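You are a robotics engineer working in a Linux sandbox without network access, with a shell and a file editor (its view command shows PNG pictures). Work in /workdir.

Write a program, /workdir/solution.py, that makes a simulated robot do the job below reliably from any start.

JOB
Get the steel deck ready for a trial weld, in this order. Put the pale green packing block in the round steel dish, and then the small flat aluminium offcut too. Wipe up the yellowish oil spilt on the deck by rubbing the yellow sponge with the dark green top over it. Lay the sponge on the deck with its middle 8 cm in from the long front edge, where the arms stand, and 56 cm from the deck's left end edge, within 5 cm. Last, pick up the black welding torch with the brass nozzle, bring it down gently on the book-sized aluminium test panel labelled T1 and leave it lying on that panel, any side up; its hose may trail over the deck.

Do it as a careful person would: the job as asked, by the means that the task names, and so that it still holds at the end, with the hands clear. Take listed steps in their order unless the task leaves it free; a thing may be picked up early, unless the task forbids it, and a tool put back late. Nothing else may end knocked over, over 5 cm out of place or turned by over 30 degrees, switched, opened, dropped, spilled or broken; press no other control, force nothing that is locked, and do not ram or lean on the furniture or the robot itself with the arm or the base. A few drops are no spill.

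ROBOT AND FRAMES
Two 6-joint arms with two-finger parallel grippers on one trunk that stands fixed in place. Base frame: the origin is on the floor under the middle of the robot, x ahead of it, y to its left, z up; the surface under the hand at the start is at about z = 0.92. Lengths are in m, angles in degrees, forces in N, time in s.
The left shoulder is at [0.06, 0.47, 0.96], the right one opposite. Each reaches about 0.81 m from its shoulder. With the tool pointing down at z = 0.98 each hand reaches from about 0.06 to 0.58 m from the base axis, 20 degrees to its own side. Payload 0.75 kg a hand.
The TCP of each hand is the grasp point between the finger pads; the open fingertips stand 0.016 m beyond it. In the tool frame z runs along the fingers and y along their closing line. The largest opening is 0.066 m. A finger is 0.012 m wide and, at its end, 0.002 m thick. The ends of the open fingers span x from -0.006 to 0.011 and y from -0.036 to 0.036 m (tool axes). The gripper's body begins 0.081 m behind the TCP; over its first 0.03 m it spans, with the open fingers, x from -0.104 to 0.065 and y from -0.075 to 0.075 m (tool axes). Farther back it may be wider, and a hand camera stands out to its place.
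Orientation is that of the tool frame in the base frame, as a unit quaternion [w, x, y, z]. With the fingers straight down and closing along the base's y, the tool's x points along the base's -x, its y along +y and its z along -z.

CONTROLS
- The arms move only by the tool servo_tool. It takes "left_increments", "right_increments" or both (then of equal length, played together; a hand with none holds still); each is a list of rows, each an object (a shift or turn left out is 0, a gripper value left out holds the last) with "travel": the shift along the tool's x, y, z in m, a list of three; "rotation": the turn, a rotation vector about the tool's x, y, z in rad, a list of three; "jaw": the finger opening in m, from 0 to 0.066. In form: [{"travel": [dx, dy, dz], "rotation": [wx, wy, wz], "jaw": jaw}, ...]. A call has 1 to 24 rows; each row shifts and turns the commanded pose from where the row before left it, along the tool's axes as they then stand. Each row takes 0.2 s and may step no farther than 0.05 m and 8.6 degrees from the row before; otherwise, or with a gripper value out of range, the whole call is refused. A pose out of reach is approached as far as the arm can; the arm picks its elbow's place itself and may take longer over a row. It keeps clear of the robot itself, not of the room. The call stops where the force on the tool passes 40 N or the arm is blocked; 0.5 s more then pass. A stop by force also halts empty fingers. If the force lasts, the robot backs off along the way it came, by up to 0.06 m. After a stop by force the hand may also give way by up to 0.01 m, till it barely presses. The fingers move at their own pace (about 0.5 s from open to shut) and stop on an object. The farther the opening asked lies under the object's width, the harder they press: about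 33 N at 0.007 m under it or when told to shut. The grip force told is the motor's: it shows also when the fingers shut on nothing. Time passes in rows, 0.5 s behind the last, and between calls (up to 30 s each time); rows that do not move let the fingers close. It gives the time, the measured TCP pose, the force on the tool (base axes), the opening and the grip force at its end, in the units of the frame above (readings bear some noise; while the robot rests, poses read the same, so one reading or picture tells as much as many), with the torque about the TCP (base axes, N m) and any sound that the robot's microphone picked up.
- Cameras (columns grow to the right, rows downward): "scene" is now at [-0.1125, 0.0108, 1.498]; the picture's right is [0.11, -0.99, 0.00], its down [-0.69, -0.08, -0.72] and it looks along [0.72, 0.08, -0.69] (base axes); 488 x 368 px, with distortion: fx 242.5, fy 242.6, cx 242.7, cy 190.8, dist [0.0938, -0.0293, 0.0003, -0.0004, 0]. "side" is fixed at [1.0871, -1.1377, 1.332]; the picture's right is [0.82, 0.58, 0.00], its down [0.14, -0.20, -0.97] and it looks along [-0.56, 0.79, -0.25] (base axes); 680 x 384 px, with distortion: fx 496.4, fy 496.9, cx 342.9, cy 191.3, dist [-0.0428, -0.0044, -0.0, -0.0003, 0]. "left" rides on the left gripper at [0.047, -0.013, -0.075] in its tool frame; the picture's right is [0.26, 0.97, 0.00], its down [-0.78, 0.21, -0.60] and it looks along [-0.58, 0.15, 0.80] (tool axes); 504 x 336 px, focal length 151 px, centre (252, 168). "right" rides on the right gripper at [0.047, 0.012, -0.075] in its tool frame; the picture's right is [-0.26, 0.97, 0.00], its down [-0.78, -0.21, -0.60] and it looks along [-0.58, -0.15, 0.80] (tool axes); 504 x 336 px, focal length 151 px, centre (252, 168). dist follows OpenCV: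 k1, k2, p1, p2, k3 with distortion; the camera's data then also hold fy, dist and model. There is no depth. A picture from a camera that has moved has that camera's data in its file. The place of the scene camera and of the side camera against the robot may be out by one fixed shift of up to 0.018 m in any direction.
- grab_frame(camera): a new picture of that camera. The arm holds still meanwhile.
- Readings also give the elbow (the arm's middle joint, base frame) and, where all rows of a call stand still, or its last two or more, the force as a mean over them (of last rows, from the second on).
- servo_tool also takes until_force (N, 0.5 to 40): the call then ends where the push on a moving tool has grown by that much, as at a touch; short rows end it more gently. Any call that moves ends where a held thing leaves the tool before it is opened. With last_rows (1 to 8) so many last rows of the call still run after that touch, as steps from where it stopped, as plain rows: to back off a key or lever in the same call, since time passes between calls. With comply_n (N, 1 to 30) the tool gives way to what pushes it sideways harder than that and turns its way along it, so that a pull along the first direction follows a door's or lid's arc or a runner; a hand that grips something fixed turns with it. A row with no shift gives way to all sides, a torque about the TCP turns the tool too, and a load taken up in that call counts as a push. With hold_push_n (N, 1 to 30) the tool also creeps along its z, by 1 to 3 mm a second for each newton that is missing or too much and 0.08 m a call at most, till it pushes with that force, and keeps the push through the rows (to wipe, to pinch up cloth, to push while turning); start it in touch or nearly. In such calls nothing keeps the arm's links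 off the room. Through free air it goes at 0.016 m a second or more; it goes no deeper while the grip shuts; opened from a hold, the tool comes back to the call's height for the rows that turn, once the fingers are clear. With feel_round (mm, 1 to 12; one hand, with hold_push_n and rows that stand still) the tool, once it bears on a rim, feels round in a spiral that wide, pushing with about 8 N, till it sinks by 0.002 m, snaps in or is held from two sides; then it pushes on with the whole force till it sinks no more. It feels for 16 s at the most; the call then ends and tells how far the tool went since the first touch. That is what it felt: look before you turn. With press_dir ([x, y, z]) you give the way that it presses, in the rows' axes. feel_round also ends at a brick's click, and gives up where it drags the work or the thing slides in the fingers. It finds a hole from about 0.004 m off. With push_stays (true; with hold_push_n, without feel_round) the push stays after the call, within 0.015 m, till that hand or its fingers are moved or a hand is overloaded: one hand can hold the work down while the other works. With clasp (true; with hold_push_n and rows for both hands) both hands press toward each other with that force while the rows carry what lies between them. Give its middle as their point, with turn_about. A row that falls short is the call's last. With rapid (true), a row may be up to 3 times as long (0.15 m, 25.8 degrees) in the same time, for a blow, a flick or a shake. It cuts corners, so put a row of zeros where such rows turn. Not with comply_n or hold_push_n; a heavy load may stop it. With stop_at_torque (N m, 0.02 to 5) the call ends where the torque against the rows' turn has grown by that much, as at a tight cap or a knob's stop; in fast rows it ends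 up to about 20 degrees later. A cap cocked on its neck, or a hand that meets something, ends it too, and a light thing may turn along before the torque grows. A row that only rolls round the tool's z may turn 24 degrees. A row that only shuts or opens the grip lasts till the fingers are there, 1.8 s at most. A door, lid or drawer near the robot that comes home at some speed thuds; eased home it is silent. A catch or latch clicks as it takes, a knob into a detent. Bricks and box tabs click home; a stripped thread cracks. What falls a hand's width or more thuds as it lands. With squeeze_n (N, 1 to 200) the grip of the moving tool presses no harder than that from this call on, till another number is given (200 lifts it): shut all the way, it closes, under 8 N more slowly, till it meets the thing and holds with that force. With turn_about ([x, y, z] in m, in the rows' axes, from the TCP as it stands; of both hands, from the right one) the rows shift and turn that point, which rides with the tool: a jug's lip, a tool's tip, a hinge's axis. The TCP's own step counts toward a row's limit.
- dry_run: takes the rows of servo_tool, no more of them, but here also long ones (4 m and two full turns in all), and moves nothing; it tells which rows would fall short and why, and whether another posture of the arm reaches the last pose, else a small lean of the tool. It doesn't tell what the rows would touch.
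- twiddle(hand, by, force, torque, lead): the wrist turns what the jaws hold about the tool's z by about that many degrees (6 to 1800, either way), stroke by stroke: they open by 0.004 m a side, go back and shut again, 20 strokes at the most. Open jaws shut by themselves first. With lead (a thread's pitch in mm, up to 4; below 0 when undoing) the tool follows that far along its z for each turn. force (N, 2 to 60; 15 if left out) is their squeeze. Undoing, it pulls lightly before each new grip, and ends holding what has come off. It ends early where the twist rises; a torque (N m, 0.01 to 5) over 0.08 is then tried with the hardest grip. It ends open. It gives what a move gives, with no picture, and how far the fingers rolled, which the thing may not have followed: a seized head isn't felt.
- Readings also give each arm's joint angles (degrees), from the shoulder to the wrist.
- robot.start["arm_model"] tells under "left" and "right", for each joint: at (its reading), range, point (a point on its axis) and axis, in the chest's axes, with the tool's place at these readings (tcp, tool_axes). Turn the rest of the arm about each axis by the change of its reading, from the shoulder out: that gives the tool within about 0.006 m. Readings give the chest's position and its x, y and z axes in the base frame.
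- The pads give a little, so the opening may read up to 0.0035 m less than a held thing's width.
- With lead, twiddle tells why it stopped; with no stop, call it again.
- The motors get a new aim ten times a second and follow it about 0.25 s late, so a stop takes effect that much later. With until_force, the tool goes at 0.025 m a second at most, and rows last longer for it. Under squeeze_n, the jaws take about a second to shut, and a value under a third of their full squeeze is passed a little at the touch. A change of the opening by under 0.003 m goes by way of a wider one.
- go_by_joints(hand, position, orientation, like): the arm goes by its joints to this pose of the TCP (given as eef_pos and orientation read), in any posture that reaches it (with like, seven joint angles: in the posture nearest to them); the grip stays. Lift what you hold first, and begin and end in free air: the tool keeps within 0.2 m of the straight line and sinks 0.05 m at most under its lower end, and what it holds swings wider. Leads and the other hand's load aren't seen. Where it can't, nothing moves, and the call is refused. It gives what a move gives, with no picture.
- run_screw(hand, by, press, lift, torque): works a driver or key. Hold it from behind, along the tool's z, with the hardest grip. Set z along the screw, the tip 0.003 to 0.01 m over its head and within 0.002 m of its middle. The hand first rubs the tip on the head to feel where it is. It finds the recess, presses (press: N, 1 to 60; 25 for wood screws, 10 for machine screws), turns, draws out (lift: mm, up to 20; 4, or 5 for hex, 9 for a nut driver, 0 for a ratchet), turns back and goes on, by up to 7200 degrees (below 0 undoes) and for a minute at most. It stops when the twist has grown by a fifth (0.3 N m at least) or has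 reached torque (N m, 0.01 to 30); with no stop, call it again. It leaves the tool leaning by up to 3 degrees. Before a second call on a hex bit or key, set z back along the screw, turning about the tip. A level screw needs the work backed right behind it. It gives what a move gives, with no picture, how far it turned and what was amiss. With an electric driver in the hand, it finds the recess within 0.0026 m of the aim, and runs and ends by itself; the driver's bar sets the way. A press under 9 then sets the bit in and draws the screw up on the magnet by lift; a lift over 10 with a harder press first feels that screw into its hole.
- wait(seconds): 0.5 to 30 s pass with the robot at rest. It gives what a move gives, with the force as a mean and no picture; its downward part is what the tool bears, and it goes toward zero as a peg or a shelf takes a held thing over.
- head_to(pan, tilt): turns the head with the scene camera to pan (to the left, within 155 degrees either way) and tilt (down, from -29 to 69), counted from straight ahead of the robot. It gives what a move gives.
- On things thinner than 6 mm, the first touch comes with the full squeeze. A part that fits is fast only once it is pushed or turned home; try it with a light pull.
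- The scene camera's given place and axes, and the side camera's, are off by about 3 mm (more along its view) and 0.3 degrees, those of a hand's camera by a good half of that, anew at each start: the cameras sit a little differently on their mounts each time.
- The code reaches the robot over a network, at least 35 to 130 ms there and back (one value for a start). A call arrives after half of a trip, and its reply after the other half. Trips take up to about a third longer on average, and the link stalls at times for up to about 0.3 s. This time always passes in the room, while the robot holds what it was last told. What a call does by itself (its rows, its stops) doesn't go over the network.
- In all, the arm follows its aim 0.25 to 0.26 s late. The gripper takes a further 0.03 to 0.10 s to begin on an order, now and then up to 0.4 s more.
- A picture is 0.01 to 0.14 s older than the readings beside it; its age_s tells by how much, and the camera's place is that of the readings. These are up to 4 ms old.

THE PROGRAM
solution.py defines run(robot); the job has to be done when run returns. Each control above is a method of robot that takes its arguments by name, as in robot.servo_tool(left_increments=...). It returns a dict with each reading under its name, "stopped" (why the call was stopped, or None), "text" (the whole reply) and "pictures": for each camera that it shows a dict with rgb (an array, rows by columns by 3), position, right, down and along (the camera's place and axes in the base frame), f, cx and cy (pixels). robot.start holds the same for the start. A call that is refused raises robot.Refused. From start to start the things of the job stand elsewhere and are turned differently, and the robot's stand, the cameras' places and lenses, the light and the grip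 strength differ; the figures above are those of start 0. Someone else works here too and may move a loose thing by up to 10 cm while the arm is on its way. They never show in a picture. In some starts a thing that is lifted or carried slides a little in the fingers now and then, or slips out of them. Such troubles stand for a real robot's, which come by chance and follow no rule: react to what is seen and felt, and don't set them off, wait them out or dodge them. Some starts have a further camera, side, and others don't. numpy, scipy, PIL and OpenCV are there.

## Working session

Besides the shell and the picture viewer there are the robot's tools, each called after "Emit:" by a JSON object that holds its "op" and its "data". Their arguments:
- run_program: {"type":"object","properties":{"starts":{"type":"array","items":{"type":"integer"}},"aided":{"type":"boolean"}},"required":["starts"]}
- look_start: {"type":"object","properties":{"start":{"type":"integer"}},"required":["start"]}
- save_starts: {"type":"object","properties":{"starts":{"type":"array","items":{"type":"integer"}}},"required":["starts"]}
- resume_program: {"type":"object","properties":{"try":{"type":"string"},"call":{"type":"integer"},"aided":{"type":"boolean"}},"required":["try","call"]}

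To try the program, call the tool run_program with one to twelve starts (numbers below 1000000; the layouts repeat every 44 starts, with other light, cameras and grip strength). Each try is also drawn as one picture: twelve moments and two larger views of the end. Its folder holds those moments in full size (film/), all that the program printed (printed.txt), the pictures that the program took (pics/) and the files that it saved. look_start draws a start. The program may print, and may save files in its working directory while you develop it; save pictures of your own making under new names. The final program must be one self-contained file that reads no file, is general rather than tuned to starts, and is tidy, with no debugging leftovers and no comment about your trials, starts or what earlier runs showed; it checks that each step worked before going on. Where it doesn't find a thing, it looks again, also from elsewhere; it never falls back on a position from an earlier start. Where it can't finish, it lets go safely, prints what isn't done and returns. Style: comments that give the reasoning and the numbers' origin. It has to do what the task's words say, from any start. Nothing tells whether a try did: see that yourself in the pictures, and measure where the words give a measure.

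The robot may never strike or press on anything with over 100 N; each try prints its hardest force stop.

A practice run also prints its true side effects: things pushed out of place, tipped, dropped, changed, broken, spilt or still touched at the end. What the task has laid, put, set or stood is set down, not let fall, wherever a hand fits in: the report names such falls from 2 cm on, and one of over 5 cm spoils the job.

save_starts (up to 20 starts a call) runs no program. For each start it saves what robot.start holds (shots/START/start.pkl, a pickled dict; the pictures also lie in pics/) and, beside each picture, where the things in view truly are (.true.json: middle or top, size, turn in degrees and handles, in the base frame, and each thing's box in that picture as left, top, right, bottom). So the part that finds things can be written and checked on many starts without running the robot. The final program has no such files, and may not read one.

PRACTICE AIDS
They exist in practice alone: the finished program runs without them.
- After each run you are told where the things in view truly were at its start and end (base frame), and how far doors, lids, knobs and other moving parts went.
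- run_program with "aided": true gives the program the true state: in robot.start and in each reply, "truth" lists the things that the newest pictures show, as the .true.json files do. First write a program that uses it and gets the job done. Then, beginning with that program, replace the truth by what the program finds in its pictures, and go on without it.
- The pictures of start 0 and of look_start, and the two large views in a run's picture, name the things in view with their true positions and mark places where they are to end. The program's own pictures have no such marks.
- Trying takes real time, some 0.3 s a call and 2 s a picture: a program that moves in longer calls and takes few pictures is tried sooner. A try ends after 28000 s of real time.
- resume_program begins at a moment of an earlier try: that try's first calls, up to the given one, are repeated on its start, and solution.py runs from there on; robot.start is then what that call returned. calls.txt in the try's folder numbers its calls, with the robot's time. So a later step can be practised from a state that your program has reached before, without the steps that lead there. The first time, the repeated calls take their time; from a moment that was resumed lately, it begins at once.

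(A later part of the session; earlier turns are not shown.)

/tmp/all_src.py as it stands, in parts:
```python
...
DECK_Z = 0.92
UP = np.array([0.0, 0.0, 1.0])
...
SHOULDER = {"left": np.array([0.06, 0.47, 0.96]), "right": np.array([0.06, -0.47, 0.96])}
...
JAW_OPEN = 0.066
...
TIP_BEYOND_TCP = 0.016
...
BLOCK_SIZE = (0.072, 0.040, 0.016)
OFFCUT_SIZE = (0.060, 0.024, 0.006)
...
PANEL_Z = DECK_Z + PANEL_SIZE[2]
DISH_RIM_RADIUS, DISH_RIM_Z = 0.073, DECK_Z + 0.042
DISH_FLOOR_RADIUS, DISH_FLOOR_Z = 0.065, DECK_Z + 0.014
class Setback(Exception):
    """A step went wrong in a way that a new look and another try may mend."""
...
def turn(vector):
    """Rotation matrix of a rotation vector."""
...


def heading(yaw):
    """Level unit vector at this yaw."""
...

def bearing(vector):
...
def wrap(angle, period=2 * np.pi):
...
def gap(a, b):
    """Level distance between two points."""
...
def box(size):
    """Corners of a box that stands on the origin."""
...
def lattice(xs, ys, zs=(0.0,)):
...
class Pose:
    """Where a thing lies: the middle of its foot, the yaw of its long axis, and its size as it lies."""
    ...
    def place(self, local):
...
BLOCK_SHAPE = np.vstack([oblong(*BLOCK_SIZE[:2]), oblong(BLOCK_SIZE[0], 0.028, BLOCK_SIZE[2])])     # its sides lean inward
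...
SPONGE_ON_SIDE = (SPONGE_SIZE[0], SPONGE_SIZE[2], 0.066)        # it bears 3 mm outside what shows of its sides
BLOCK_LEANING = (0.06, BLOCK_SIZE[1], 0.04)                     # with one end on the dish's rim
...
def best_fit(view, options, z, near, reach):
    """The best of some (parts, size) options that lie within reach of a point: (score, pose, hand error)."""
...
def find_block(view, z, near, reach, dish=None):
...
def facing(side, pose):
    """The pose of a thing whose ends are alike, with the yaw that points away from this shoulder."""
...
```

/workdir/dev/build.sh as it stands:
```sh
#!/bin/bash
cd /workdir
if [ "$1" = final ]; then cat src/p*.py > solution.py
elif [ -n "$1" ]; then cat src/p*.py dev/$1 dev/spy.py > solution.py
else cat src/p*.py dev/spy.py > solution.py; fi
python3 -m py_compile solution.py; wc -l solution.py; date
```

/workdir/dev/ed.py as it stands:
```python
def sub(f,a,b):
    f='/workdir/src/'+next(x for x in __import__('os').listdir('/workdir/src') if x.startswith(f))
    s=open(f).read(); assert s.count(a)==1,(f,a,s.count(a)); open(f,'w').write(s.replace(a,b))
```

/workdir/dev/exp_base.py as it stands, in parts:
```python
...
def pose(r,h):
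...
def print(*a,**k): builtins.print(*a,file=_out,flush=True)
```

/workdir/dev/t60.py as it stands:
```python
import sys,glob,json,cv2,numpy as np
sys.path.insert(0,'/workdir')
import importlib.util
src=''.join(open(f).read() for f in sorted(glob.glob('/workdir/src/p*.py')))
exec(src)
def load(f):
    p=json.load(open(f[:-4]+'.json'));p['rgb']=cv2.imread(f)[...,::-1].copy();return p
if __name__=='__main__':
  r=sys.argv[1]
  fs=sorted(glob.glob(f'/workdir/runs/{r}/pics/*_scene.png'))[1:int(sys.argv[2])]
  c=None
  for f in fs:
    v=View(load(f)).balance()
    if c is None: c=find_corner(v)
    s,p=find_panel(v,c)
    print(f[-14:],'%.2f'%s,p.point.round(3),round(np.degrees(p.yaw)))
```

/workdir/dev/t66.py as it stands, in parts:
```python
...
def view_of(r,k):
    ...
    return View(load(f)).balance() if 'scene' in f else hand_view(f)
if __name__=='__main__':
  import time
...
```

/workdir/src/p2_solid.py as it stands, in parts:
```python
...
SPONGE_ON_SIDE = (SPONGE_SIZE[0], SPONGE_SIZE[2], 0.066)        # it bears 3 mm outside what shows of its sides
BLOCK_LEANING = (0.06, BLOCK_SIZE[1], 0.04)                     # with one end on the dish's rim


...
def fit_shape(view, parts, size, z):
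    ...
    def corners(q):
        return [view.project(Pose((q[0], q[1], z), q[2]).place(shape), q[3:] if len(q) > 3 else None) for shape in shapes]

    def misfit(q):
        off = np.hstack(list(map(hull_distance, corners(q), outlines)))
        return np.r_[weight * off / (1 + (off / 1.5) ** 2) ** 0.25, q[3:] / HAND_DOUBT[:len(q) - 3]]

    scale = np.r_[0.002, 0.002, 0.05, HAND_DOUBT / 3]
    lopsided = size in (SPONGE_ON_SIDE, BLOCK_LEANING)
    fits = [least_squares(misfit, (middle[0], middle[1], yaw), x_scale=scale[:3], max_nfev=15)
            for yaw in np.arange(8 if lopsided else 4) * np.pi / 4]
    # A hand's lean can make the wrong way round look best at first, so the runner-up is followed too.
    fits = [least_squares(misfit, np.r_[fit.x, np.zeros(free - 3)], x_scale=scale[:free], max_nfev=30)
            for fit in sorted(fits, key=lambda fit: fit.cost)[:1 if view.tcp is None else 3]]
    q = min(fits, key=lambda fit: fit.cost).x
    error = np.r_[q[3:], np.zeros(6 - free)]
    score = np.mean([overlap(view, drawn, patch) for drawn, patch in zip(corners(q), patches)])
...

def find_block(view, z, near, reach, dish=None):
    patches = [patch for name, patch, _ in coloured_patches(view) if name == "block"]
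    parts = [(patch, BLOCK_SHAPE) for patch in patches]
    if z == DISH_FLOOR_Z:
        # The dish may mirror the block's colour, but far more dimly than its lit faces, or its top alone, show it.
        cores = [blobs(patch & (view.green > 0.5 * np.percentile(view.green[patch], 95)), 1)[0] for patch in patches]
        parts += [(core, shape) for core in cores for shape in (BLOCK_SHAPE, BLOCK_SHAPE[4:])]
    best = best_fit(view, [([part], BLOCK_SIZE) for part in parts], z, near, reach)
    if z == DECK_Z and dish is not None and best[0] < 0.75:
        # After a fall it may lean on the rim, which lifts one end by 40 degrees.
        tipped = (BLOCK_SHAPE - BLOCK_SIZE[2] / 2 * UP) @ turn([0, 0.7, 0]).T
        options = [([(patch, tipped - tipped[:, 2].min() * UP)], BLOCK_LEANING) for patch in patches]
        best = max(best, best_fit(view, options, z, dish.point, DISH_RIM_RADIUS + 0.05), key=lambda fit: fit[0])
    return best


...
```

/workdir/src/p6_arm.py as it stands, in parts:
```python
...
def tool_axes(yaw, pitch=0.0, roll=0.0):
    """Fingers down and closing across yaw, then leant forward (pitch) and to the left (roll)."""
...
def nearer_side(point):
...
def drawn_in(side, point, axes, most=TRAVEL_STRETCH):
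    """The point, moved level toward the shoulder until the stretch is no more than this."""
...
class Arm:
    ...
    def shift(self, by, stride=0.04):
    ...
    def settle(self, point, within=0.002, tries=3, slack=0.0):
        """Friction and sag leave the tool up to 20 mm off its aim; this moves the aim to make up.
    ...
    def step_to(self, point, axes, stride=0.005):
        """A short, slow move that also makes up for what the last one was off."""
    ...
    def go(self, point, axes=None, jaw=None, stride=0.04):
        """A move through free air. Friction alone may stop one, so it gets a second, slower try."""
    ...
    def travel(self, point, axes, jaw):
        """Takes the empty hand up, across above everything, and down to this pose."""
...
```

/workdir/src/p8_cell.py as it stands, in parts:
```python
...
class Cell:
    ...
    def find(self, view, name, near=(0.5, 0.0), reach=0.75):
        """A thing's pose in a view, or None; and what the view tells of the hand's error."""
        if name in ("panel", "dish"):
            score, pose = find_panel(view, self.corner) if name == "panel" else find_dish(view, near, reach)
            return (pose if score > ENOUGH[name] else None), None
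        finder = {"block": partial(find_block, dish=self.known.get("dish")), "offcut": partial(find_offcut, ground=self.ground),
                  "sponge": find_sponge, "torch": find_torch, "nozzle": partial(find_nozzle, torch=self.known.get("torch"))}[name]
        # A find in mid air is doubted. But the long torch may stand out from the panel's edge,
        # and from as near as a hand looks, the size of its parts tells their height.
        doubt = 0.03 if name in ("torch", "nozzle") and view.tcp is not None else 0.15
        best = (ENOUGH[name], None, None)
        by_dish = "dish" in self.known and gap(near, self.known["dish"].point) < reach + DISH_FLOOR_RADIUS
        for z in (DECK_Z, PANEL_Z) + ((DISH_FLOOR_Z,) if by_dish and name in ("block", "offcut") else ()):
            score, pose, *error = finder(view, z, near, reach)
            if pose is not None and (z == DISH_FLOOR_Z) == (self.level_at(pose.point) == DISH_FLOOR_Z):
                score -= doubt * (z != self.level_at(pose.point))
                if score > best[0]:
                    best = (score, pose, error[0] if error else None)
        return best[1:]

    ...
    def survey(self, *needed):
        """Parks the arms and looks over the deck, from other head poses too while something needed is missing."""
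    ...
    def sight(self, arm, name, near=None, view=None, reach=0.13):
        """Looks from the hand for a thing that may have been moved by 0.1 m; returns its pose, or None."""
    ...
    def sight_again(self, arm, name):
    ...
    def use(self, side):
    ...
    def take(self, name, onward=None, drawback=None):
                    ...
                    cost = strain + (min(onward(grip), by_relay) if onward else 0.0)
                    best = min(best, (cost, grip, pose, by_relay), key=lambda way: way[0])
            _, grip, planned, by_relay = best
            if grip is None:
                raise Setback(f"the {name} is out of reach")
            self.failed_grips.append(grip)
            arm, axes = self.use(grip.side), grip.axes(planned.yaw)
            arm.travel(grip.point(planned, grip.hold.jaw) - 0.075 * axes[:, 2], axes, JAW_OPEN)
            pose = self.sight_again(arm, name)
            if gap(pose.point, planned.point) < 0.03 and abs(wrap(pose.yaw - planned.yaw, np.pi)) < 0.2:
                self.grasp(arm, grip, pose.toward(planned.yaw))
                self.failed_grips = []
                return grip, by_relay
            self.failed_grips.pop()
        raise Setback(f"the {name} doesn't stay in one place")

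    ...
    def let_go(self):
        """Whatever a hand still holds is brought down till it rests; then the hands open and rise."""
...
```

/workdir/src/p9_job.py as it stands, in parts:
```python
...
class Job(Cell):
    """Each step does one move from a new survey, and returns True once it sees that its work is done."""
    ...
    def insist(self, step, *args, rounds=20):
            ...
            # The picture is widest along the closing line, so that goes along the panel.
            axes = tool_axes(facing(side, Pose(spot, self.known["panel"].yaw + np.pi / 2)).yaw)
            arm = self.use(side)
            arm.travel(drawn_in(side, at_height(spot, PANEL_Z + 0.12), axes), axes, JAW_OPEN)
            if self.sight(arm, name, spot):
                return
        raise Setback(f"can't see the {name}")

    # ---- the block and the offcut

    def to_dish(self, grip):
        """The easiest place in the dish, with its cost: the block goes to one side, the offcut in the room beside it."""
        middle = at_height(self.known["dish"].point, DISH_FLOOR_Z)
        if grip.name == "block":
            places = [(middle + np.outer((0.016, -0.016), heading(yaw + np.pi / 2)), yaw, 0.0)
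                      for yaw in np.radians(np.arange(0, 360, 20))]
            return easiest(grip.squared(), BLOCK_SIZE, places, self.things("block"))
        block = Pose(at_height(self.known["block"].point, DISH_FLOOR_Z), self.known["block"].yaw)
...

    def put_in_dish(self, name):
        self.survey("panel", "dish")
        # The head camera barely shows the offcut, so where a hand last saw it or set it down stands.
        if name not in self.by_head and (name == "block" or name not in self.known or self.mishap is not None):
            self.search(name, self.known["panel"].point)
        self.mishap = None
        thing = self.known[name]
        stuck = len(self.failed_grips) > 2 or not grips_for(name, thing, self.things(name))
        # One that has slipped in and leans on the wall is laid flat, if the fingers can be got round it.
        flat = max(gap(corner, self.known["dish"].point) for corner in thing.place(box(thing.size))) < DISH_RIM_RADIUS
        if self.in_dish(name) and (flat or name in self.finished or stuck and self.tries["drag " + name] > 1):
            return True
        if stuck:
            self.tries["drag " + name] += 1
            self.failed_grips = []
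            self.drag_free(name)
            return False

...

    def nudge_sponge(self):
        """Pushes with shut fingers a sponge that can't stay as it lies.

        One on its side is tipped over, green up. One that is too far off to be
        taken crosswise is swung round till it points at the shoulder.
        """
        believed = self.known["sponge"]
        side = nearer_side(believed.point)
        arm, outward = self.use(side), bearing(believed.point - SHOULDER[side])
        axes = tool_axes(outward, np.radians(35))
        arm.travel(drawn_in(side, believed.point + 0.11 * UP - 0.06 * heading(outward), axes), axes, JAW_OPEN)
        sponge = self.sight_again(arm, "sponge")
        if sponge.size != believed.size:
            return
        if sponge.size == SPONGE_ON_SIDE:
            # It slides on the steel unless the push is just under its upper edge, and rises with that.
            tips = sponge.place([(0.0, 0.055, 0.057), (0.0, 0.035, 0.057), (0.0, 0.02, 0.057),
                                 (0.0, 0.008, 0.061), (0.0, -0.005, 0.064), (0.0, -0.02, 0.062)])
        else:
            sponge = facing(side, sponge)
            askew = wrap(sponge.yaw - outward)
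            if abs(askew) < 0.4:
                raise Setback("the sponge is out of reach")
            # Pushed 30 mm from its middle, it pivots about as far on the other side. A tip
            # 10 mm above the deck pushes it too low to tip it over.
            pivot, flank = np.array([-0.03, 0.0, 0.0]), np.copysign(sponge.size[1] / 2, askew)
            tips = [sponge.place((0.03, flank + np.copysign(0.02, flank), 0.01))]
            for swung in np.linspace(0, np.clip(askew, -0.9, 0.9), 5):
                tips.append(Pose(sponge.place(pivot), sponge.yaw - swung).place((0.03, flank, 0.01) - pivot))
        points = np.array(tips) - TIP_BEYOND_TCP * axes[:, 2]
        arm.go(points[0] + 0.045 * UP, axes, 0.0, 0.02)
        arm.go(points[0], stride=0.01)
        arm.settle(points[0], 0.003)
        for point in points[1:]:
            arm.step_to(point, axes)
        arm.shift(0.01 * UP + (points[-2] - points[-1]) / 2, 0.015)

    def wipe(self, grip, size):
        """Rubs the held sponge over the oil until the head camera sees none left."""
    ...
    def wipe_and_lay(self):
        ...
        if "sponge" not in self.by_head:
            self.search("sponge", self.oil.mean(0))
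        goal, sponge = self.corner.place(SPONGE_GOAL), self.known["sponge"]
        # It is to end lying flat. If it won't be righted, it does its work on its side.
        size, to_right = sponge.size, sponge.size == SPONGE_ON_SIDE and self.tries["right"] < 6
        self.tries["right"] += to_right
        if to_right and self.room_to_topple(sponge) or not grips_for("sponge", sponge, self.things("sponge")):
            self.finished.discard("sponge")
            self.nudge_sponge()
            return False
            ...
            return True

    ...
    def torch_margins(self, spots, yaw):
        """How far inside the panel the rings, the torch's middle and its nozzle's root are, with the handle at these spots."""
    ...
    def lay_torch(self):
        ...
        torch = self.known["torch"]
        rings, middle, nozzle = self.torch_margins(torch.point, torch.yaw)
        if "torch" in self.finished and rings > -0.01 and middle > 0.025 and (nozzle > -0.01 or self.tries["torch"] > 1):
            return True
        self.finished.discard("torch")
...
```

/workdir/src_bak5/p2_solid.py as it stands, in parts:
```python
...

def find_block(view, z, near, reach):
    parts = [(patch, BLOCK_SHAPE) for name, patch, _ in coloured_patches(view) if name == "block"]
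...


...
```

```bash
cd /workdir && PYTHONPATH=/workdir/dev python3 - <<'E'
from ed import sub
sub('p9','''        rings, middle, nozzle = self.torch_margins(torch.point, torch.yaw)
        if "torch" in self.finished and rings > -0.01 and middle > 0.025 and (nozzle > -0.01 or self.tries["torch"] > 1):
''','''        rings, middle, _ = self.torch_margins(torch.point, torch.yaw)
        # It is longer than the panel. With the handle borne, a nozzle that stands out stays 10 mm clear of the deck.
        if "torch" in self.finished and rings > -0.01 and middle > 0.025:
''')
sub('p2','''BLOCK_LEANING = (0.06, BLOCK_SIZE[1], 0.04)                     # with one end on the dish's rim
''','''BLOCK_LEANING = (0.06, BLOCK_SIZE[1], 0.04)                     # with one end on the panel or the dish's rim
BLOCK_STANDING = BLOCK_SIZE[::-1]                               # on one end, with its top facing ahead
# How far a fall may leave it tipped on each level: by the panel's edge, by the rim from outside or inside, or on end.
BLOCK_TILTS = {DECK_Z: (0.35, 0.7, np.pi / 2), PANEL_Z: (np.pi / 2,), DISH_FLOOR_Z: (0.5, np.pi / 2)}


def tipped_block(tilt):
    """The block's shape and size with its front end dipped by this angle."""
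    points = (BLOCK_SHAPE - BLOCK_SIZE[2] / 2 * UP) @ turn([0, tilt, 0]).T
    return points - points[:, 2].min() * UP, BLOCK_LEANING if tilt < 1 else BLOCK_STANDING
''')
sub('p2','lopsided = size in (SPONGE_ON_SIDE, BLOCK_LEANING)','lopsided = size in (SPONGE_ON_SIDE, BLOCK_LEANING, BLOCK_STANDING)')
sub('p2','def find_block(view, z, near, reach, dish=None):','def find_block(view, z, near, reach):')
sub('p2','''        parts += [(core, shape) for core in cores for shape in (BLOCK_SHAPE, BLOCK_SHAPE[4:])]
''','''        parts += [(core, shape) for core in cores for shape in (BLOCK_SHAPE, BLOCK_SHAPE[4:])]
        patches += cores
''')
sub('p2','''    if z == DECK_Z and dish is not None and best[0] < 0.75:
        # After a fall it may lean on the rim, which lifts one end by 40 degrees.
        tipped = (BLOCK_SHAPE - BLOCK_SIZE[2] / 2 * UP) @ turn([0, 0.7, 0]).T
        options = [([(patch, tipped - tipped[:, 2].min() * UP)], BLOCK_LEANING) for patch in patches]
        best = max(best, best_fit(view, options, z, dish.point, DISH_RIM_RADIUS + 0.05), key=lambda fit: fit[0])
    return best
''','''    if best[0] < 0.8:
        options = [([(patch, shape)], size) for patch in patches for shape, size in map(tipped_block, BLOCK_TILTS[z])]
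        score, *fit = best_fit(view, options, z, near, reach)
        best = max(best, (score - 0.12, *fit), key=lambda fit: fit[0])      # it is rare, so it must fit clearly better
    return best
''')
sub('p8','''        finder = {"block": partial(find_block, dish=self.known.get("dish")), "offcut": partial(find_offcut, ground=self.ground),
                  "sponge": find_sponge, "torch": find_torch, "nozzle": partial(find_nozzle, torch=self.known.get("torch"))}[name]
''','''        finder = {"block": find_block, "offcut": partial(find_offcut, ground=self.ground), "sponge": find_sponge,
                  "torch": find_torch, "nozzle": partial(find_nozzle, torch=self.known.get("torch"))}[name]
''')
sub('p8','''            pose = self.sight_again(arm, name)
            if gap(pose.point, planned.point) < 0.03 and''','''            pose = self.sight_again(arm, name)
            if pose.size == BLOCK_STANDING:
                raise Setback("the block stands on its end")
            if gap(pose.point, planned.point) < 0.03 and''')
# nudge: shared by the block and the sponge
sub('p9','''    def nudge_sponge(self):
        """Pushes with shut fingers a sponge that can't stay as it lies.

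        One on its side is tipped over, green up. One that is too far off to be
        taken crosswise is swung round till it points at the shoulder.
        """
        believed = self.known["sponge"]
        side = nearer_side(believed.point)
        arm, outward = self.use(side), bearing(believed.point - SHOULDER[side])
        axes = tool_axes(outward, np.radians(35))
        arm.travel(drawn_in(side, believed.point + 0.11 * UP - 0.06 * heading(outward), axes), axes, JAW_OPEN)
        sponge = self.sight_again(arm, "sponge")
        if sponge.size != believed.size:
            return
        if sponge.size == SPONGE_ON_SIDE:
            # It slides on the steel unless the push is just under its upper edge, and rises with that.
            tips = sponge.place([(0.0, 0.055, 0.057), (0.0, 0.035, 0.057), (0.0, 0.02, 0.057),
                                 (0.0, 0.008, 0.061), (0.0, -0.005, 0.064), (0.0, -0.02, 0.062)])
        else:
            sponge = facing(side, sponge)
            askew = wrap(sponge.yaw - outward)
            if abs(askew) < 0.4:
                raise Setback("the sponge is out of reach")
            # Pushed 30 mm from its middle, it pivots about as far on the other side. A tip
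            # 10 mm above the deck pushes it too low to tip it over.
            pivot, flank = np.array([-0.03, 0.0, 0.0]), np.copysign(sponge.size[1] / 2, askew)
            tips = [sponge.place((0.03, flank + np.copysign(0.02, flank), 0.01))]
            for swung in np.linspace(0, np.clip(askew, -0.9, 0.9), 5):
                tips.append(Pose(sponge.place(pivot), sponge.yaw - swung).place((0.03, flank, 0.01) - pivot))
        points = np.array(tips) - TIP_BEYOND_TCP * axes[:, 2]
        arm.go(points[0] + 0.045 * UP, axes, 0.0, 0.02)
        arm.go(points[0], stride=0.01)
        arm.settle(points[0], 0.003)
        for point in points[1:]:
            arm.step_to(point, axes)
        arm.shift(0.01 * UP + (points[-2] - points[-1]) / 2, 0.015)

''','')
sub('p9','''    # ---- the block and the offcut
''','''    def nudge(self, name, believed):
        """Pushes with shut fingers a thing that can't stay as it lies.

        The block on its end, or the sponge on its side, is tipped over right side up. A sponge
        that is too far off to be taken crosswise is swung round till it points at the shoulder.
        """
        side = nearer_side(believed.point)
        arm, outward = self.use(side), bearing(believed.point - SHOULDER[side])
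        axes = tool_axes(outward, np.radians(35))
        arm.travel(drawn_in(side, believed.point + 0.11 * UP - 0.06 * heading(outward), axes), axes, JAW_OPEN)
        thing = self.sight(arm, name, believed.point)
        if thing is None or thing.size != believed.size:
            return
        if thing.size == BLOCK_STANDING:
            tips = thing.place(lattice((0.05, 0.025, 0.0, -0.025), (0.0,), (0.055,)))
        elif thing.size == SPONGE_ON_SIDE:
            # It slides on the steel unless the push is just under its upper edge, and rises with that.
            tips = thing.place([(0.0, 0.055, 0.057), (0.0, 0.035, 0.057), (0.0, 0.02, 0.057),
                                (0.0, 0.008, 0.061), (0.0, -0.005, 0.064), (0.0, -0.02, 0.062)])
        else:
            thing = facing(side, thing)
            askew = wrap(thing.yaw - outward)
            if abs(askew) < 0.4:
                raise Setback("the sponge is out of reach")
            # Pushed 30 mm from its middle, it pivots about as far on the other side. A tip
            # 10 mm above the deck pushes it too low to tip it over.
            pivot, flank = np.array([-0.03, 0.0, 0.0]), np.copysign(thing.size[1] / 2, askew)
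            tips = [thing.place((0.03, flank + np.copysign(0.02, flank), 0.01))]
            for swung in np.linspace(0, np.clip(askew, -0.9, 0.9), 5):
                tips.append(Pose(thing.place(pivot), thing.yaw - swung).place((0.03, flank, 0.01) - pivot))
        points = np.array(tips) - TIP_BEYOND_TCP * axes[:, 2]
        arm.go(points[0] + 0.045 * UP, axes, 0.0, 0.02)
        arm.go(points[0], stride=0.01)
        arm.settle(points[0], 0.003)
        for point in points[1:]:
            arm.step_to(point, axes)
        arm.shift(0.01 * UP + (points[-2] - points[-1]) / 2, 0.015)

    # ---- the block and the offcut
''')
sub('p9','self.nudge_sponge()','self.nudge("sponge", sponge)')
sub('p9','''    def put_in_dish(self, name):
        self.survey("panel", "dish")
''','''    def put_in_dish(self, name):
        if name in self.known and self.known[name].size == BLOCK_STANDING:     # before the head camera overrules a hand
            self.nudge(name, self.known.pop(name))
        self.survey("panel", "dish")
''')
sub('p9','''        thing = self.known[name]
        stuck =''','''        thing = self.known[name]
        if thing.size == BLOCK_STANDING:
            return False
        stuck =''')
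E
cat > dev/t67.py <<'E'
from t66 import *
import time,os
def allz(v,near=None):
    out=[]
    for z in (DECK_Z,PANEL_Z,DISH_FLOOR_Z):
        s,p,e=find_block(v,z,(0.35,0),0.6)
        if p is not None: out.append((s,z,p))
    return out
def show(tag,v):
    t0=time.time();o=allz(v)
    print(tag,'head' if v.tcp is None else 'hand',*[f"{'DPF'[(DECK_Z,PANEL_Z,DISH_FLOOR_Z).index(z)]}{'flat' if p.size==BLOCK_SIZE else 'LEAN' if p.size==BLOCK_LEANING else 'STAND'}:{s:.2f}({p.point[0]:.3f},{p.point[1]:.3f},{np.degrees(wrap(p.yaw)):.0f})" for s,z,p in o],'%.1fs'%(time.time()-t0),flush=True)
if __name__=='__main__':
  for a in sys.argv[1:]:
    r,ks=a.split(':')
    for k in ks.split(','): show(r[-4:]+' '+k,view_of(r,k))
E
cd dev; timeout 200 python3 t67.py 033_start2053:50,54,80,84,127,153,192,262,278,197,283 033_start2031:39,43,150,295,379,299,384 033_start2042:61,65,95,149,191,217,227,303,307 033_start2065:92,177,98,183; sed -n 60,100p spy.py
```

```text
2053 50 head DSTAND:0.62(0.273,-0.020,86) PSTAND:0.60(0.258,-0.018,-92) FSTAND:0.62(0.264,-0.019,-92) 0.8s
2053 54 hand DSTAND:0.81(0.273,-0.019,88) PSTAND:0.48(0.269,-0.022,89) FSTAND:0.65(0.271,-0.021,89) 1.1s
2053 80 hand Dflat:0.80(0.264,-0.042,68) PSTAND:0.67(0.273,-0.004,23) Fflat:0.83(0.258,-0.022,66) 0.4s
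2053 84 hand DSTAND:0.83(0.270,-0.013,88) Pflat:0.67(0.256,-0.031,62) Fflat:0.67(0.255,-0.034,62) 1.2s
2053 127 hand DSTAND:0.82(0.274,-0.021,88) Pflat:0.67(0.285,-0.009,24) Fflat:0.73(0.285,-0.012,24) 1.0s
2053 153 hand Dflat:0.83(0.274,0.022,73) Pflat:0.77(0.273,0.022,73) Fflat:0.85(0.273,0.022,73) 0.5s
2053 192 hand DLEAN:0.68(0.331,0.176,142) Pflat:0.85(0.337,0.173,139) Fflat:0.89(0.337,0.173,139) 0.7s
2053 262 hand Dflat:0.81(0.336,0.181,141) Pflat:0.82(0.337,0.186,-39) Fflat:0.87(0.336,0.184,-39) 0.3s
2053 278 hand Dflat:0.83(0.338,0.184,139) Pflat:0.90(0.340,0.188,139) Fflat:0.93(0.339,0.187,139) 0.3s
2053 197 head Dflat:0.45(0.377,0.186,152) Pflat:0.51(0.357,0.178,153) Fflat:0.81(0.341,0.179,-41) 0.5s
2053 283 head Dflat:0.46(0.377,0.188,153) Pflat:0.50(0.357,0.181,154) Fflat:0.79(0.341,0.180,-40) 0.6s
2031 39 head Dflat:0.90(0.357,-0.174,111) Pflat:0.90(0.339,-0.167,112) Fflat:0.91(0.345,-0.170,111) 0.2s
2031 43 hand DLEAN:0.83(0.347,-0.176,95) PSTAND:0.59(0.352,-0.207,-4) FSTAND:0.61(0.352,-0.207,-4) 0.7s
2031 150 hand DLEAN:0.85(0.331,-0.174,96) PSTAND:0.66(0.311,-0.185,10) Fflat:0.76(0.332,-0.168,101) 0.9s
2031 295 hand Dflat:0.88(0.329,0.237,-40) Pflat:0.86(0.332,0.238,-40) Fflat:0.93(0.331,0.238,140) 0.3s
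2031 379 hand Dflat:0.91(0.338,0.233,140) Pflat:0.87(0.333,0.228,-40) Fflat:0.91(0.336,0.230,140) 0.3s
2031 299 head Dflat:0.91(0.342,0.252,138) Pflat:0.88(0.324,0.242,137) Fflat:0.90(0.331,0.246,137) 0.2s
2031 384 head Dflat:0.88(0.342,0.253,138) Pflat:0.87(0.325,0.243,138) Fflat:0.86(0.331,0.247,-42) 0.2s
2042 61 head Dflat:0.83(0.326,0.003,104) Pflat:0.84(0.308,0.003,103) Fflat:0.84(0.315,0.003,104) 0.2s
2042 65 hand PSTAND:0.23(0.289,0.035,62) FLEAN:0.74(0.303,0.001,70) 1.5s
2042 95 hand DLEAN:0.48(0.304,-0.010,77) FLEAN:0.81(0.307,0.002,77) 0.8s
2042 149 hand FLEAN:0.69(0.309,0.003,71) 1.4s
2042 191 hand FLEAN:0.70(0.308,0.003,71) 1.5s
2042 217 hand DLEAN:0.77(0.302,0.010,72) Pflat:0.58(0.306,0.023,79) FLEAN:0.77(0.302,0.014,75) 1.3s
2042 227 head Dflat:0.83(0.324,0.007,102) Pflat:0.84(0.307,0.006,102) Fflat:0.84(0.313,0.007,102) 0.2s
2042 303 hand DLEAN:0.76(0.311,0.031,-98) Pflat:0.78(0.294,0.021,81) Fflat:0.90(0.300,0.033,82) 0.7s
2042 307 head Dflat:0.94(0.314,0.027,82) Pflat:0.93(0.297,0.026,82) Fflat:0.96(0.303,0.027,82) 0.1s
2065 92 hand Dflat:0.89(0.320,0.259,140) Pflat:0.90(0.322,0.260,140) Fflat:0.96(0.321,0.260,140) 0.2s
2065 177 hand Dflat:0.87(0.318,0.260,-39) Pflat:0.91(0.320,0.263,141) Fflat:0.96(0.319,0.262,141) 0.2s
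2065 98 head Dflat:0.44(0.360,0.276,-32) Pflat:0.48(0.340,0.265,-32) Fflat:0.83(0.329,0.269,136) 0.4s
2065 183 head Dflat:0.45(0.361,0.275,-28) Pflat:0.48(0.341,0.265,150) Fflat:0.84(0.329,0.269,-43) 0.4s
    setattr(cls,n,g)
for _n in('survey','glance','sight','take','grasp','carry','set_down','stage','let_go','drag_free'): _trace(Cell,_n)
for _n in('over_rim','search','put_in_dish','nudge_sponge','wipe','wipe_and_lay','draw_torch_near','lay_torch'): _trace(Job,_n)
def _score(n):
    f=globals()[n]
    def g(view,*a,**k):
        r=f(view,*a,**k)
        if view.tcp is not None or r[0]<ENOUGH[n[5:]]+.06: note('     ',n,'%.2f'%r[0],_f(r[1]),*([np.degrees(r[2][:2]).round(1),round(r[2][2]*1000,1)] if len(r)>2 and r[2] is not None and view.tcp is not None else []))
        return r
    globals()[n]=g
for _n in('find_panel','find_dish','find_block','find_offcut','find_sponge','find_torch','find_nozzle'): _score(_n)
_oil=oil_spots
def oil_spots(v,m,h,l):
    r=_oil(v,m,h,l); note('      oil',[(len(p),p.mean(0)[:2].round(3).tolist()) for p in r]); return r
_run=run
def run(robot):
    s=Spy(robot)
    try: _run(s)
    finally: s.save(); note('calls',s.n,'pics',len(s.log),'cpu',_time.process_time())
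```

```bash
cd /workdir && PYTHONPATH=/workdir/dev python3 - <<'E'
from ed import sub
sub('p9','''        if thing.size == BLOCK_STANDING:
            return False
        stuck =''','''        stuck =''')
sub('p9','''        flat = max(gap(corner, self.known["dish"].point) for corner in thing.place(box(thing.size))) < DISH_RIM_RADIUS
''','''        flat = thing.size in (BLOCK_SIZE, OFFCUT_SIZE) and all(
            gap(corner, self.known["dish"].point) < DISH_RIM_RADIUS for corner in thing.place(box(thing.size)))
''')
E
sed -i "s/'nudge_sponge'/'nudge'/" dev/spy.py
cat > dev/e18.py <<'E'
# practice only: the block alone
def run(robot):
    job=Job(robot)
    print(job.insist(job.put_in_dish,'block',rounds=6))
    job.let_go()
E
grep -n "OFFCUT_SIZE" src/p3_edges.py; dev/build.sh e18.py; for r in 2031 2042; do grep grab_frame runs/033_start$r/calls.txt | head -9 | tr '\n' ';'; echo; done
```

```text
95:    level = Map(view, at_height(near, z + OFFCUT_SIZE[2]), (reach + 0.035,) * 2, 0.001)
103:    return search_oblong(level, lines, OFFCUT_SIZE, np.float32(plain), 0.025)
1905 solution.py
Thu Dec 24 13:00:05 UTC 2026
6 7.8 s grab_frame;8 9.5 s grab_frame;11 18.3 s grab_frame;13 19.5 s grab_frame;33 43.7 s grab_frame;36 53.0 s grab_frame;45 63.6 s grab_frame;48 72.7 s grab_frame;57 83.3 s grab_frame;
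6 5.4 s grab_frame;8 7.1 s grab_frame;11 16.0 s grab_frame;14 18.0 s grab_frame;23 28.6 s grab_frame;26 37.7 s grab_frame;28 39.0 s grab_frame;51 68.5 s grab_frame;54 77.2 s grab_frame;
```

Emit:
{"op": "resume_program", "data": {"try": "033_start2053", "call": 40}}

```text
start 2053: the program ran to its end; ended at 157 s after 75 calls; force stops 0; side effects: sponge was laid on the spill, not wiped over it; picture: runs/035_start2053/film.png
truly, at the start (base frame, m): packing block middle [0.283, -0.243, 0.95], turned -60.0 degrees; steel parts dish middle [0.335, 0.161, 0.941], turned -94.0 degrees; aluminium offcut middle [0.339, -0.338, 0.945], turned -60.0 degrees; sponge middle [0.561, 0.074, 0.936]; steel deck top [0.57, -0.25, 0.92], turned -90.0 degrees; welding torch middle [0.641, -0.392, 0.938], turned -90.0 degrees; aluminium test panel middle [0.331, -0.285, 0.931], turned -60.0 degrees; pliers middle [0.342, 0.349, 0.928], turned -90.0 degrees; gas nozzle middle [0.541, -0.301, 0.93], turned -90.0 degrees; scouring pad middle [0.66, 0.24, 0.925], turned -78.0 degrees; torch trigger middle [0.663, -0.402, 0.939], slid to -0.0 (shut 0.0, open 0.005)
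truly, at the end (base frame, m): packing block middle [0.338, 0.174, 0.942], turned -42.0 degrees; steel parts dish middle [0.335, 0.161, 0.941], turned -94.0 degrees; aluminium offcut middle [0.339, -0.338, 0.945], turned -60.0 degrees; sponge middle [0.561, 0.074, 0.936]; steel deck top [0.57, -0.25, 0.92], turned -90.0 degrees; welding torch middle [0.641, -0.392, 0.938], turned -90.0 degrees; aluminium test panel middle [0.331, -0.285, 0.931], turned -60.0 degrees; pliers middle [0.342, 0.349, 0.928], turned -90.0 degrees; scouring pad middle [0.66, 0.24, 0.925], turned -78.0 degrees; gas nozzle middle [0.541, -0.301, 0.93], turned -90.0 degrees
truly, parts that move: torch trigger slides from 0 (shut) to 5 (open) mm: -0 at the start, -0 to -0 on the way, -0 at the end
Trying again: the block stands on its end
True
```

```bash
cd /workdir; grep -v "^  #.*[lr][0-9]* " runs/035*/out.txt | cut -c1-220 | head -80; grep -A22 "> nudge" runs/035*/out.txt | cut -c1-200
```

```text
> put_in_dish block
> survey panel dish
  #6 PIC 0 scene survey:panel
  #8 PIC 1 scene survey:panel
      find_block 0.60 P(0.258,-0.019,0.942,-92 w40)
      oil [(548, [0.435, -0.062])]
   known panelP(0.338,-0.292,0.920,-60 w150) dishP(0.337,0.160,0.920,0) blockP(0.274,-0.020,0.920,-92 w40) spongeP(0.571,0.073,0.920,-35 w60) torchP(0.713,-0.419,0.920,-45 w36) nozzleP(0.554,-0.309,0.920,-1 w22) corner P
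> take block .
> sight left block
  #11 PIC 2 left sight:block
      find_block 0.81 P(0.271,-0.013,0.920,89 w40) [-0.7 -2.9] 6.4
      find_block 0.43 P(0.284,-0.039,0.942,114 w40) [ -8.8 -11.8] 1.2
      find_block 0.61 P(0.269,-0.020,0.934,-66 w40) [ 2.2 -0.4] 1.0
< sight P(0.271,-0.013,0.920,89 w40)
<! take the block stands on its end
<! put_in_dish the block stands on its end
> let_go
> put_in_dish block
> nudge block P(0.271,-0.013,0.920,89 w40)
> sight right block [ 0.271 -0.013  0.92 ]
  #21 PIC 3 right sight:block
      find_block 0.77 P(0.277,-0.015,0.920,90 w40) [ 4.9 -3.4] 1.8
      find_block 0.46 P(0.282,-0.018,0.942,-78 w40) [ 5.8 -4.6] 19.8
      find_block 0.62 P(0.278,-0.014,0.934,90 w40) [ 5.5 -3.9] 15.0
< sight P(0.277,-0.015,0.920,90 w40)
> survey panel dish
  #33 PIC 4 scene survey:panel
   known panelP(0.335,-0.285,0.920,-60 w150) dishP(0.334,0.166,0.920,0) spongeP(0.568,0.080,0.920,143 w60) torchP(0.710,-0.411,0.920,-45 w36) nozzleP(0.550,-0.302,0.920,-2 w22) blockP(0.268,-0.055,0.920,88 w40) corner P(
> take block .
> sight left block
  #36 PIC 5 left sight:block
      find_block 0.94 P(0.271,-0.054,0.920,89 w40) [ 0.8 -3. ] 5.4
      find_block 0.54 P(0.272,-0.055,0.942,89 w40) [-0.4 -3.9] 25.5
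< sight P(0.271,-0.054,0.920,89 w40)
> grasp left G(block left p25 r0 o0) P(0.271,-0.054,0.920,-91 w40)
> sight left block
  #39 PIC 6 left sight:block
      find_block 0.95 P(0.272,-0.054,0.920,89 w40) [ 0.5 -2.7] 4.4
      find_block 0.55 P(0.272,-0.054,0.942,89 w40) [-0.1 -3.2] 25.6
< sight P(0.272,-0.054,0.920,89 w40)
< take (G(block left p25 r0 o0),5.36)
> over_rim G(block left p25 r0 o0) P(0.322,0.197,0.934,-40)
> carry G(block left p25 r0 o0) P(0.284,0.011,0.962,-40) 0.012
  #55 PIC 7 left put_in:block
> sight left dish
      find_dish 0.41 P(0.331,0.175,0.920,0)
> glance dish
  #56 PIC 8 scene glance:dish
< glance P(0.334,0.166,0.920,0)
> over_rim G(block left p25 r0 o0) P(0.344,0.178,0.934,-40 w40)
> set_down G(block left p25 r0 o0) P(0.344,0.178,0.934,-40 w40)
> sight left block
  #71 PIC 9 left sight:block
      find_block 0.95 P(0.337,0.182,0.920,139 w40) [ 2.1 -1.4] -5.1
      find_block 0.79 P(0.338,0.182,0.942,139 w40) [ 2.1 -2.3] 16.2
      find_block 0.92 P(0.338,0.182,0.934,-41 w40) [ 2.1 -1.9] 8.5
< sight P(0.338,0.182,0.934,-41 w40)
< put_in_dish True
> let_go
calls 75 pics 10 cpu 13.2841
> nudge block P(0.271,-0.013,0.920,89 w40)
  #17 82.1 l12  [0.2709, 0.4679, 1.142] d[1, -2, -8] t[-0.1, 1.5] F[2, 0, -6] e98 j0,108 w=0.0659 g=0.1 
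  #18 82.9 l0 {'position': [0.27, 0.47, 1.15]} [0.2709, 0.4698, 1.1439] d[1, 0, -6] t[-0.1, 1.3] F[-3, 0, -8] e98 j0,108 w=0.0659 g=0.1 
  #19 85.8 r11  [0.2447, -0.0733, 1.0417] d[-1, -6, -8] t[-1.3, 0.2] F[-5, -12, -6] e106 j-1,46 w=0.0655 g=0.0 
  #20 86.8 r2  [0.2461, -0.0674, 1.0291] d[0, 0, -1] t[-0.3, -0.1] F[1, 2, 8] e108 j-0,42 w=0.0655 g=0.0 
> sight right block [ 0.271 -0.013  0.92 ]
  #21 PIC 3 right sight:block
      find_block 0.77 P(0.277,-0.015,0.920,90 w40) [ 4.9 -3.4] 1.8
      find_block 0.46 P(0.282,-0.018,0.942,-78 w40) [ 5.8 -4.6] 19.8
      find_block 0.62 P(0.278,-0.014,0.934,90 w40) [ 5.5 -3.9] 15.0
< sight P(0.277,-0.015,0.920,90 w40)
  #22 89.7 r5  [0.2729, 0.023, 1.0248] d[-1, -4, -8] t[-0.8, 0.4] F[-6, -17, -6] e85 j-1,47 w=0.0 g=16.4 
  #23 91.4 r5  [0.2736, 0.0265, 0.9871] d[0, 0, -1] t[-0.3, 0.2] F[1, 3, 7] e90 j-2,40 w=0.0 g=17.4 
  #24 93.1 r5  [0.2725, 0.0033, 0.9681] d[-1, 1, -21] t[-2.2, 1.0] F[7, 19, 0] e96 j-1,38 w=0.0 g=16.4 
  #25 95.1 r7  [0.2734, -0.0219, 0.991] d[-1, 3, -18] t[-1.8, 0.9] F[6, 17, 0] e99 j1,40 w=0.0 g=16.4 
  #26 97.0 r6  [0.2733, -0.049, 0.9895] d[-1, 2, -17] t[-2.0, 1.1] F[8, 16, 2] e105 j3,38 w=0.0 g=16.5 
  #27 98.1 r2  [0.2743, -0.0419, 1.0041] d[0, -3, -12] t[-1.4, 0.7] F[-4, -10, -6] e102 j2,40 w=0.0 g=16.6 
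> survey panel dish
  #28 99.1 r2  [0.2748, -0.0394, 1.0243] d[0, -1, -22] t[-2.4, 1.2] F[0, -3, -9] e98 j2,46 w=0.0 g=16.9 
  #29 99.9 r1  [0.2747, -0.039, 1.031] d[0, 0, -25] t[-2.6, 1.3] F[1, 0, -10] e96 j2,48 w=0.0 g=17.4 
  #30 103.0 r12  [0.2691, -0.4676, 1.1452] d[-1, 2, -5] t[-0.0, 0.5] F[-9, 0, -12] e98 j0,108 w=0.0659 g=0.1 
  #31 104.0 r0 {'position': [0.27, -0.47, 1.15]} [0.2688, -0.4692, 1.1462] d[-1, 1, -4] t[-0.0, 0.5] F[-9, 1, -13] e98 j0,108 w=0.0659 g=0.1 
  #33 PIC 4 scene survey:panel
```

```bash
cd /workdir; wc -l solution.py; tail -n +1 dev/e18.py; grep -c "the block alone" solution.py
```

```text
1905 solution.py
# practice only: the block alone
def run(robot):
    job=Job(robot)
    print(job.insist(job.put_in_dish,'block',rounds=6))
    job.let_go()
1
```

Emit:
{"op": "resume_program", "data": {"try": "033_start2042", "call": 51}}

```text
start 2042: the program ran to its end; ended at 208 s after 112 calls; force stops 0; side effects: sponge was laid on the spill, not wiped over it; picture: runs/036_start2042/film.png
truly, at the start (base frame, m): packing block middle [0.345, -0.313, 0.95], turned -85.0 degrees; steel parts dish middle [0.308, 0.044, 0.941], turned -73.0 degrees; aluminium offcut middle [0.356, -0.423, 0.945], turned -85.0 degrees; sponge middle [0.48, 0.05, 0.936]; steel deck top [0.57, -0.3, 0.92], turned -90.0 degrees; welding torch middle [0.641, -0.442, 0.938], turned -90.0 degrees; aluminium test panel middle [0.371, -0.371, 0.931], turned -85.0 degrees; pliers middle [0.342, 0.299, 0.928], turned -90.0 degrees; gas nozzle middle [0.54, -0.352, 0.93], turned -90.0 degrees; torch trigger middle [0.662, -0.453, 0.939], slid to -0.0 (shut 0.0, open 0.005); scouring pad middle [0.66, 0.19, 0.925], turned -78.0 degrees
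truly, at the end (base frame, m): packing block middle [0.291, 0.043, 0.942], turned -78.0 degrees; steel parts dish middle [0.308, 0.044, 0.941], turned -72.0 degrees; aluminium offcut middle [0.355, -0.423, 0.945], turned -85.0 degrees; sponge middle [0.48, 0.05, 0.936]; steel deck top [0.57, -0.3, 0.92], turned -90.0 degrees; welding torch middle [0.641, -0.442, 0.938], turned -90.0 degrees; aluminium test panel middle [0.371, -0.371, 0.931], turned -85.0 degrees; pliers middle [0.342, 0.299, 0.928], turned -90.0 degrees; gas nozzle middle [0.54, -0.352, 0.93], turned -90.0 degrees; torch trigger middle [0.662, -0.453, 0.939], slid to -0.0 (shut 0.0, open 0.005); scouring pad middle [0.66, 0.19, 0.925], turned -78.0 degrees
truly, parts that move: torch trigger slides from 0 (shut) to 5 (open) mm: -0 at the start, -0 to -0 on the way, -0 at the end
Trying again: the block has moved
True
```

Emit:
{"op": "resume_program", "data": {"try": "033_start2031", "call": 33}}

```text
start 2031: the program ran to its end; ended at 221 s after 141 calls; force stops 0; side effects: sponge was laid on the spill, not wiped over it; picture: runs/037_start2031/film.png
truly, at the start (base frame, m): packing block middle [0.37, -0.268, 0.95], turned -83.0 degrees; steel parts dish middle [0.34, 0.25, 0.941], turned -6.0 degrees; aluminium offcut middle [0.383, -0.377, 0.945], turned -83.0 degrees; sponge middle [0.543, 0.116, 0.936]; steel deck top [0.57, -0.15, 0.92], turned -90.0 degrees; welding torch middle [0.641, -0.292, 0.938], turned -90.0 degrees; aluminium test panel middle [0.397, -0.325, 0.931], turned -83.0 degrees; gas nozzle middle [0.54, -0.202, 0.93], turned -90.0 degrees; torch trigger middle [0.662, -0.303, 0.939], slid to -0.0 (shut 0.0, open 0.005); pliers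 middle [0.342, 0.449, 0.928], turned -90.0 degrees
truly, at the end (base frame, m): packing block middle [0.328, 0.235, 0.942], turned -42.0 degrees; steel parts dish middle [0.34, 0.25, 0.941], turned -6.0 degrees; aluminium offcut middle [0.383, -0.377, 0.945], turned -83.0 degrees; sponge middle [0.543, 0.116, 0.936]; steel deck top [0.57, -0.15, 0.92], turned -90.0 degrees; welding torch middle [0.641, -0.292, 0.938], turned -90.0 degrees; aluminium test panel middle [0.397, -0.325, 0.931], turned -83.0 degrees; pliers middle [0.342, 0.449, 0.928], turned -90.0 degrees; scouring pad middle [0.66, 0.34, 0.925], turned -78.0 degrees; gas nozzle middle [0.54, -0.202, 0.93], turned -90.0 degrees
truly, parts that move: torch trigger slides from 0 (shut) to 5 (open) mm: -0 at the start, -0 to -0 on the way, -0 at the end
Trying again: the right hand lost its grip
Trying again: the right hand lost its grip
True
```

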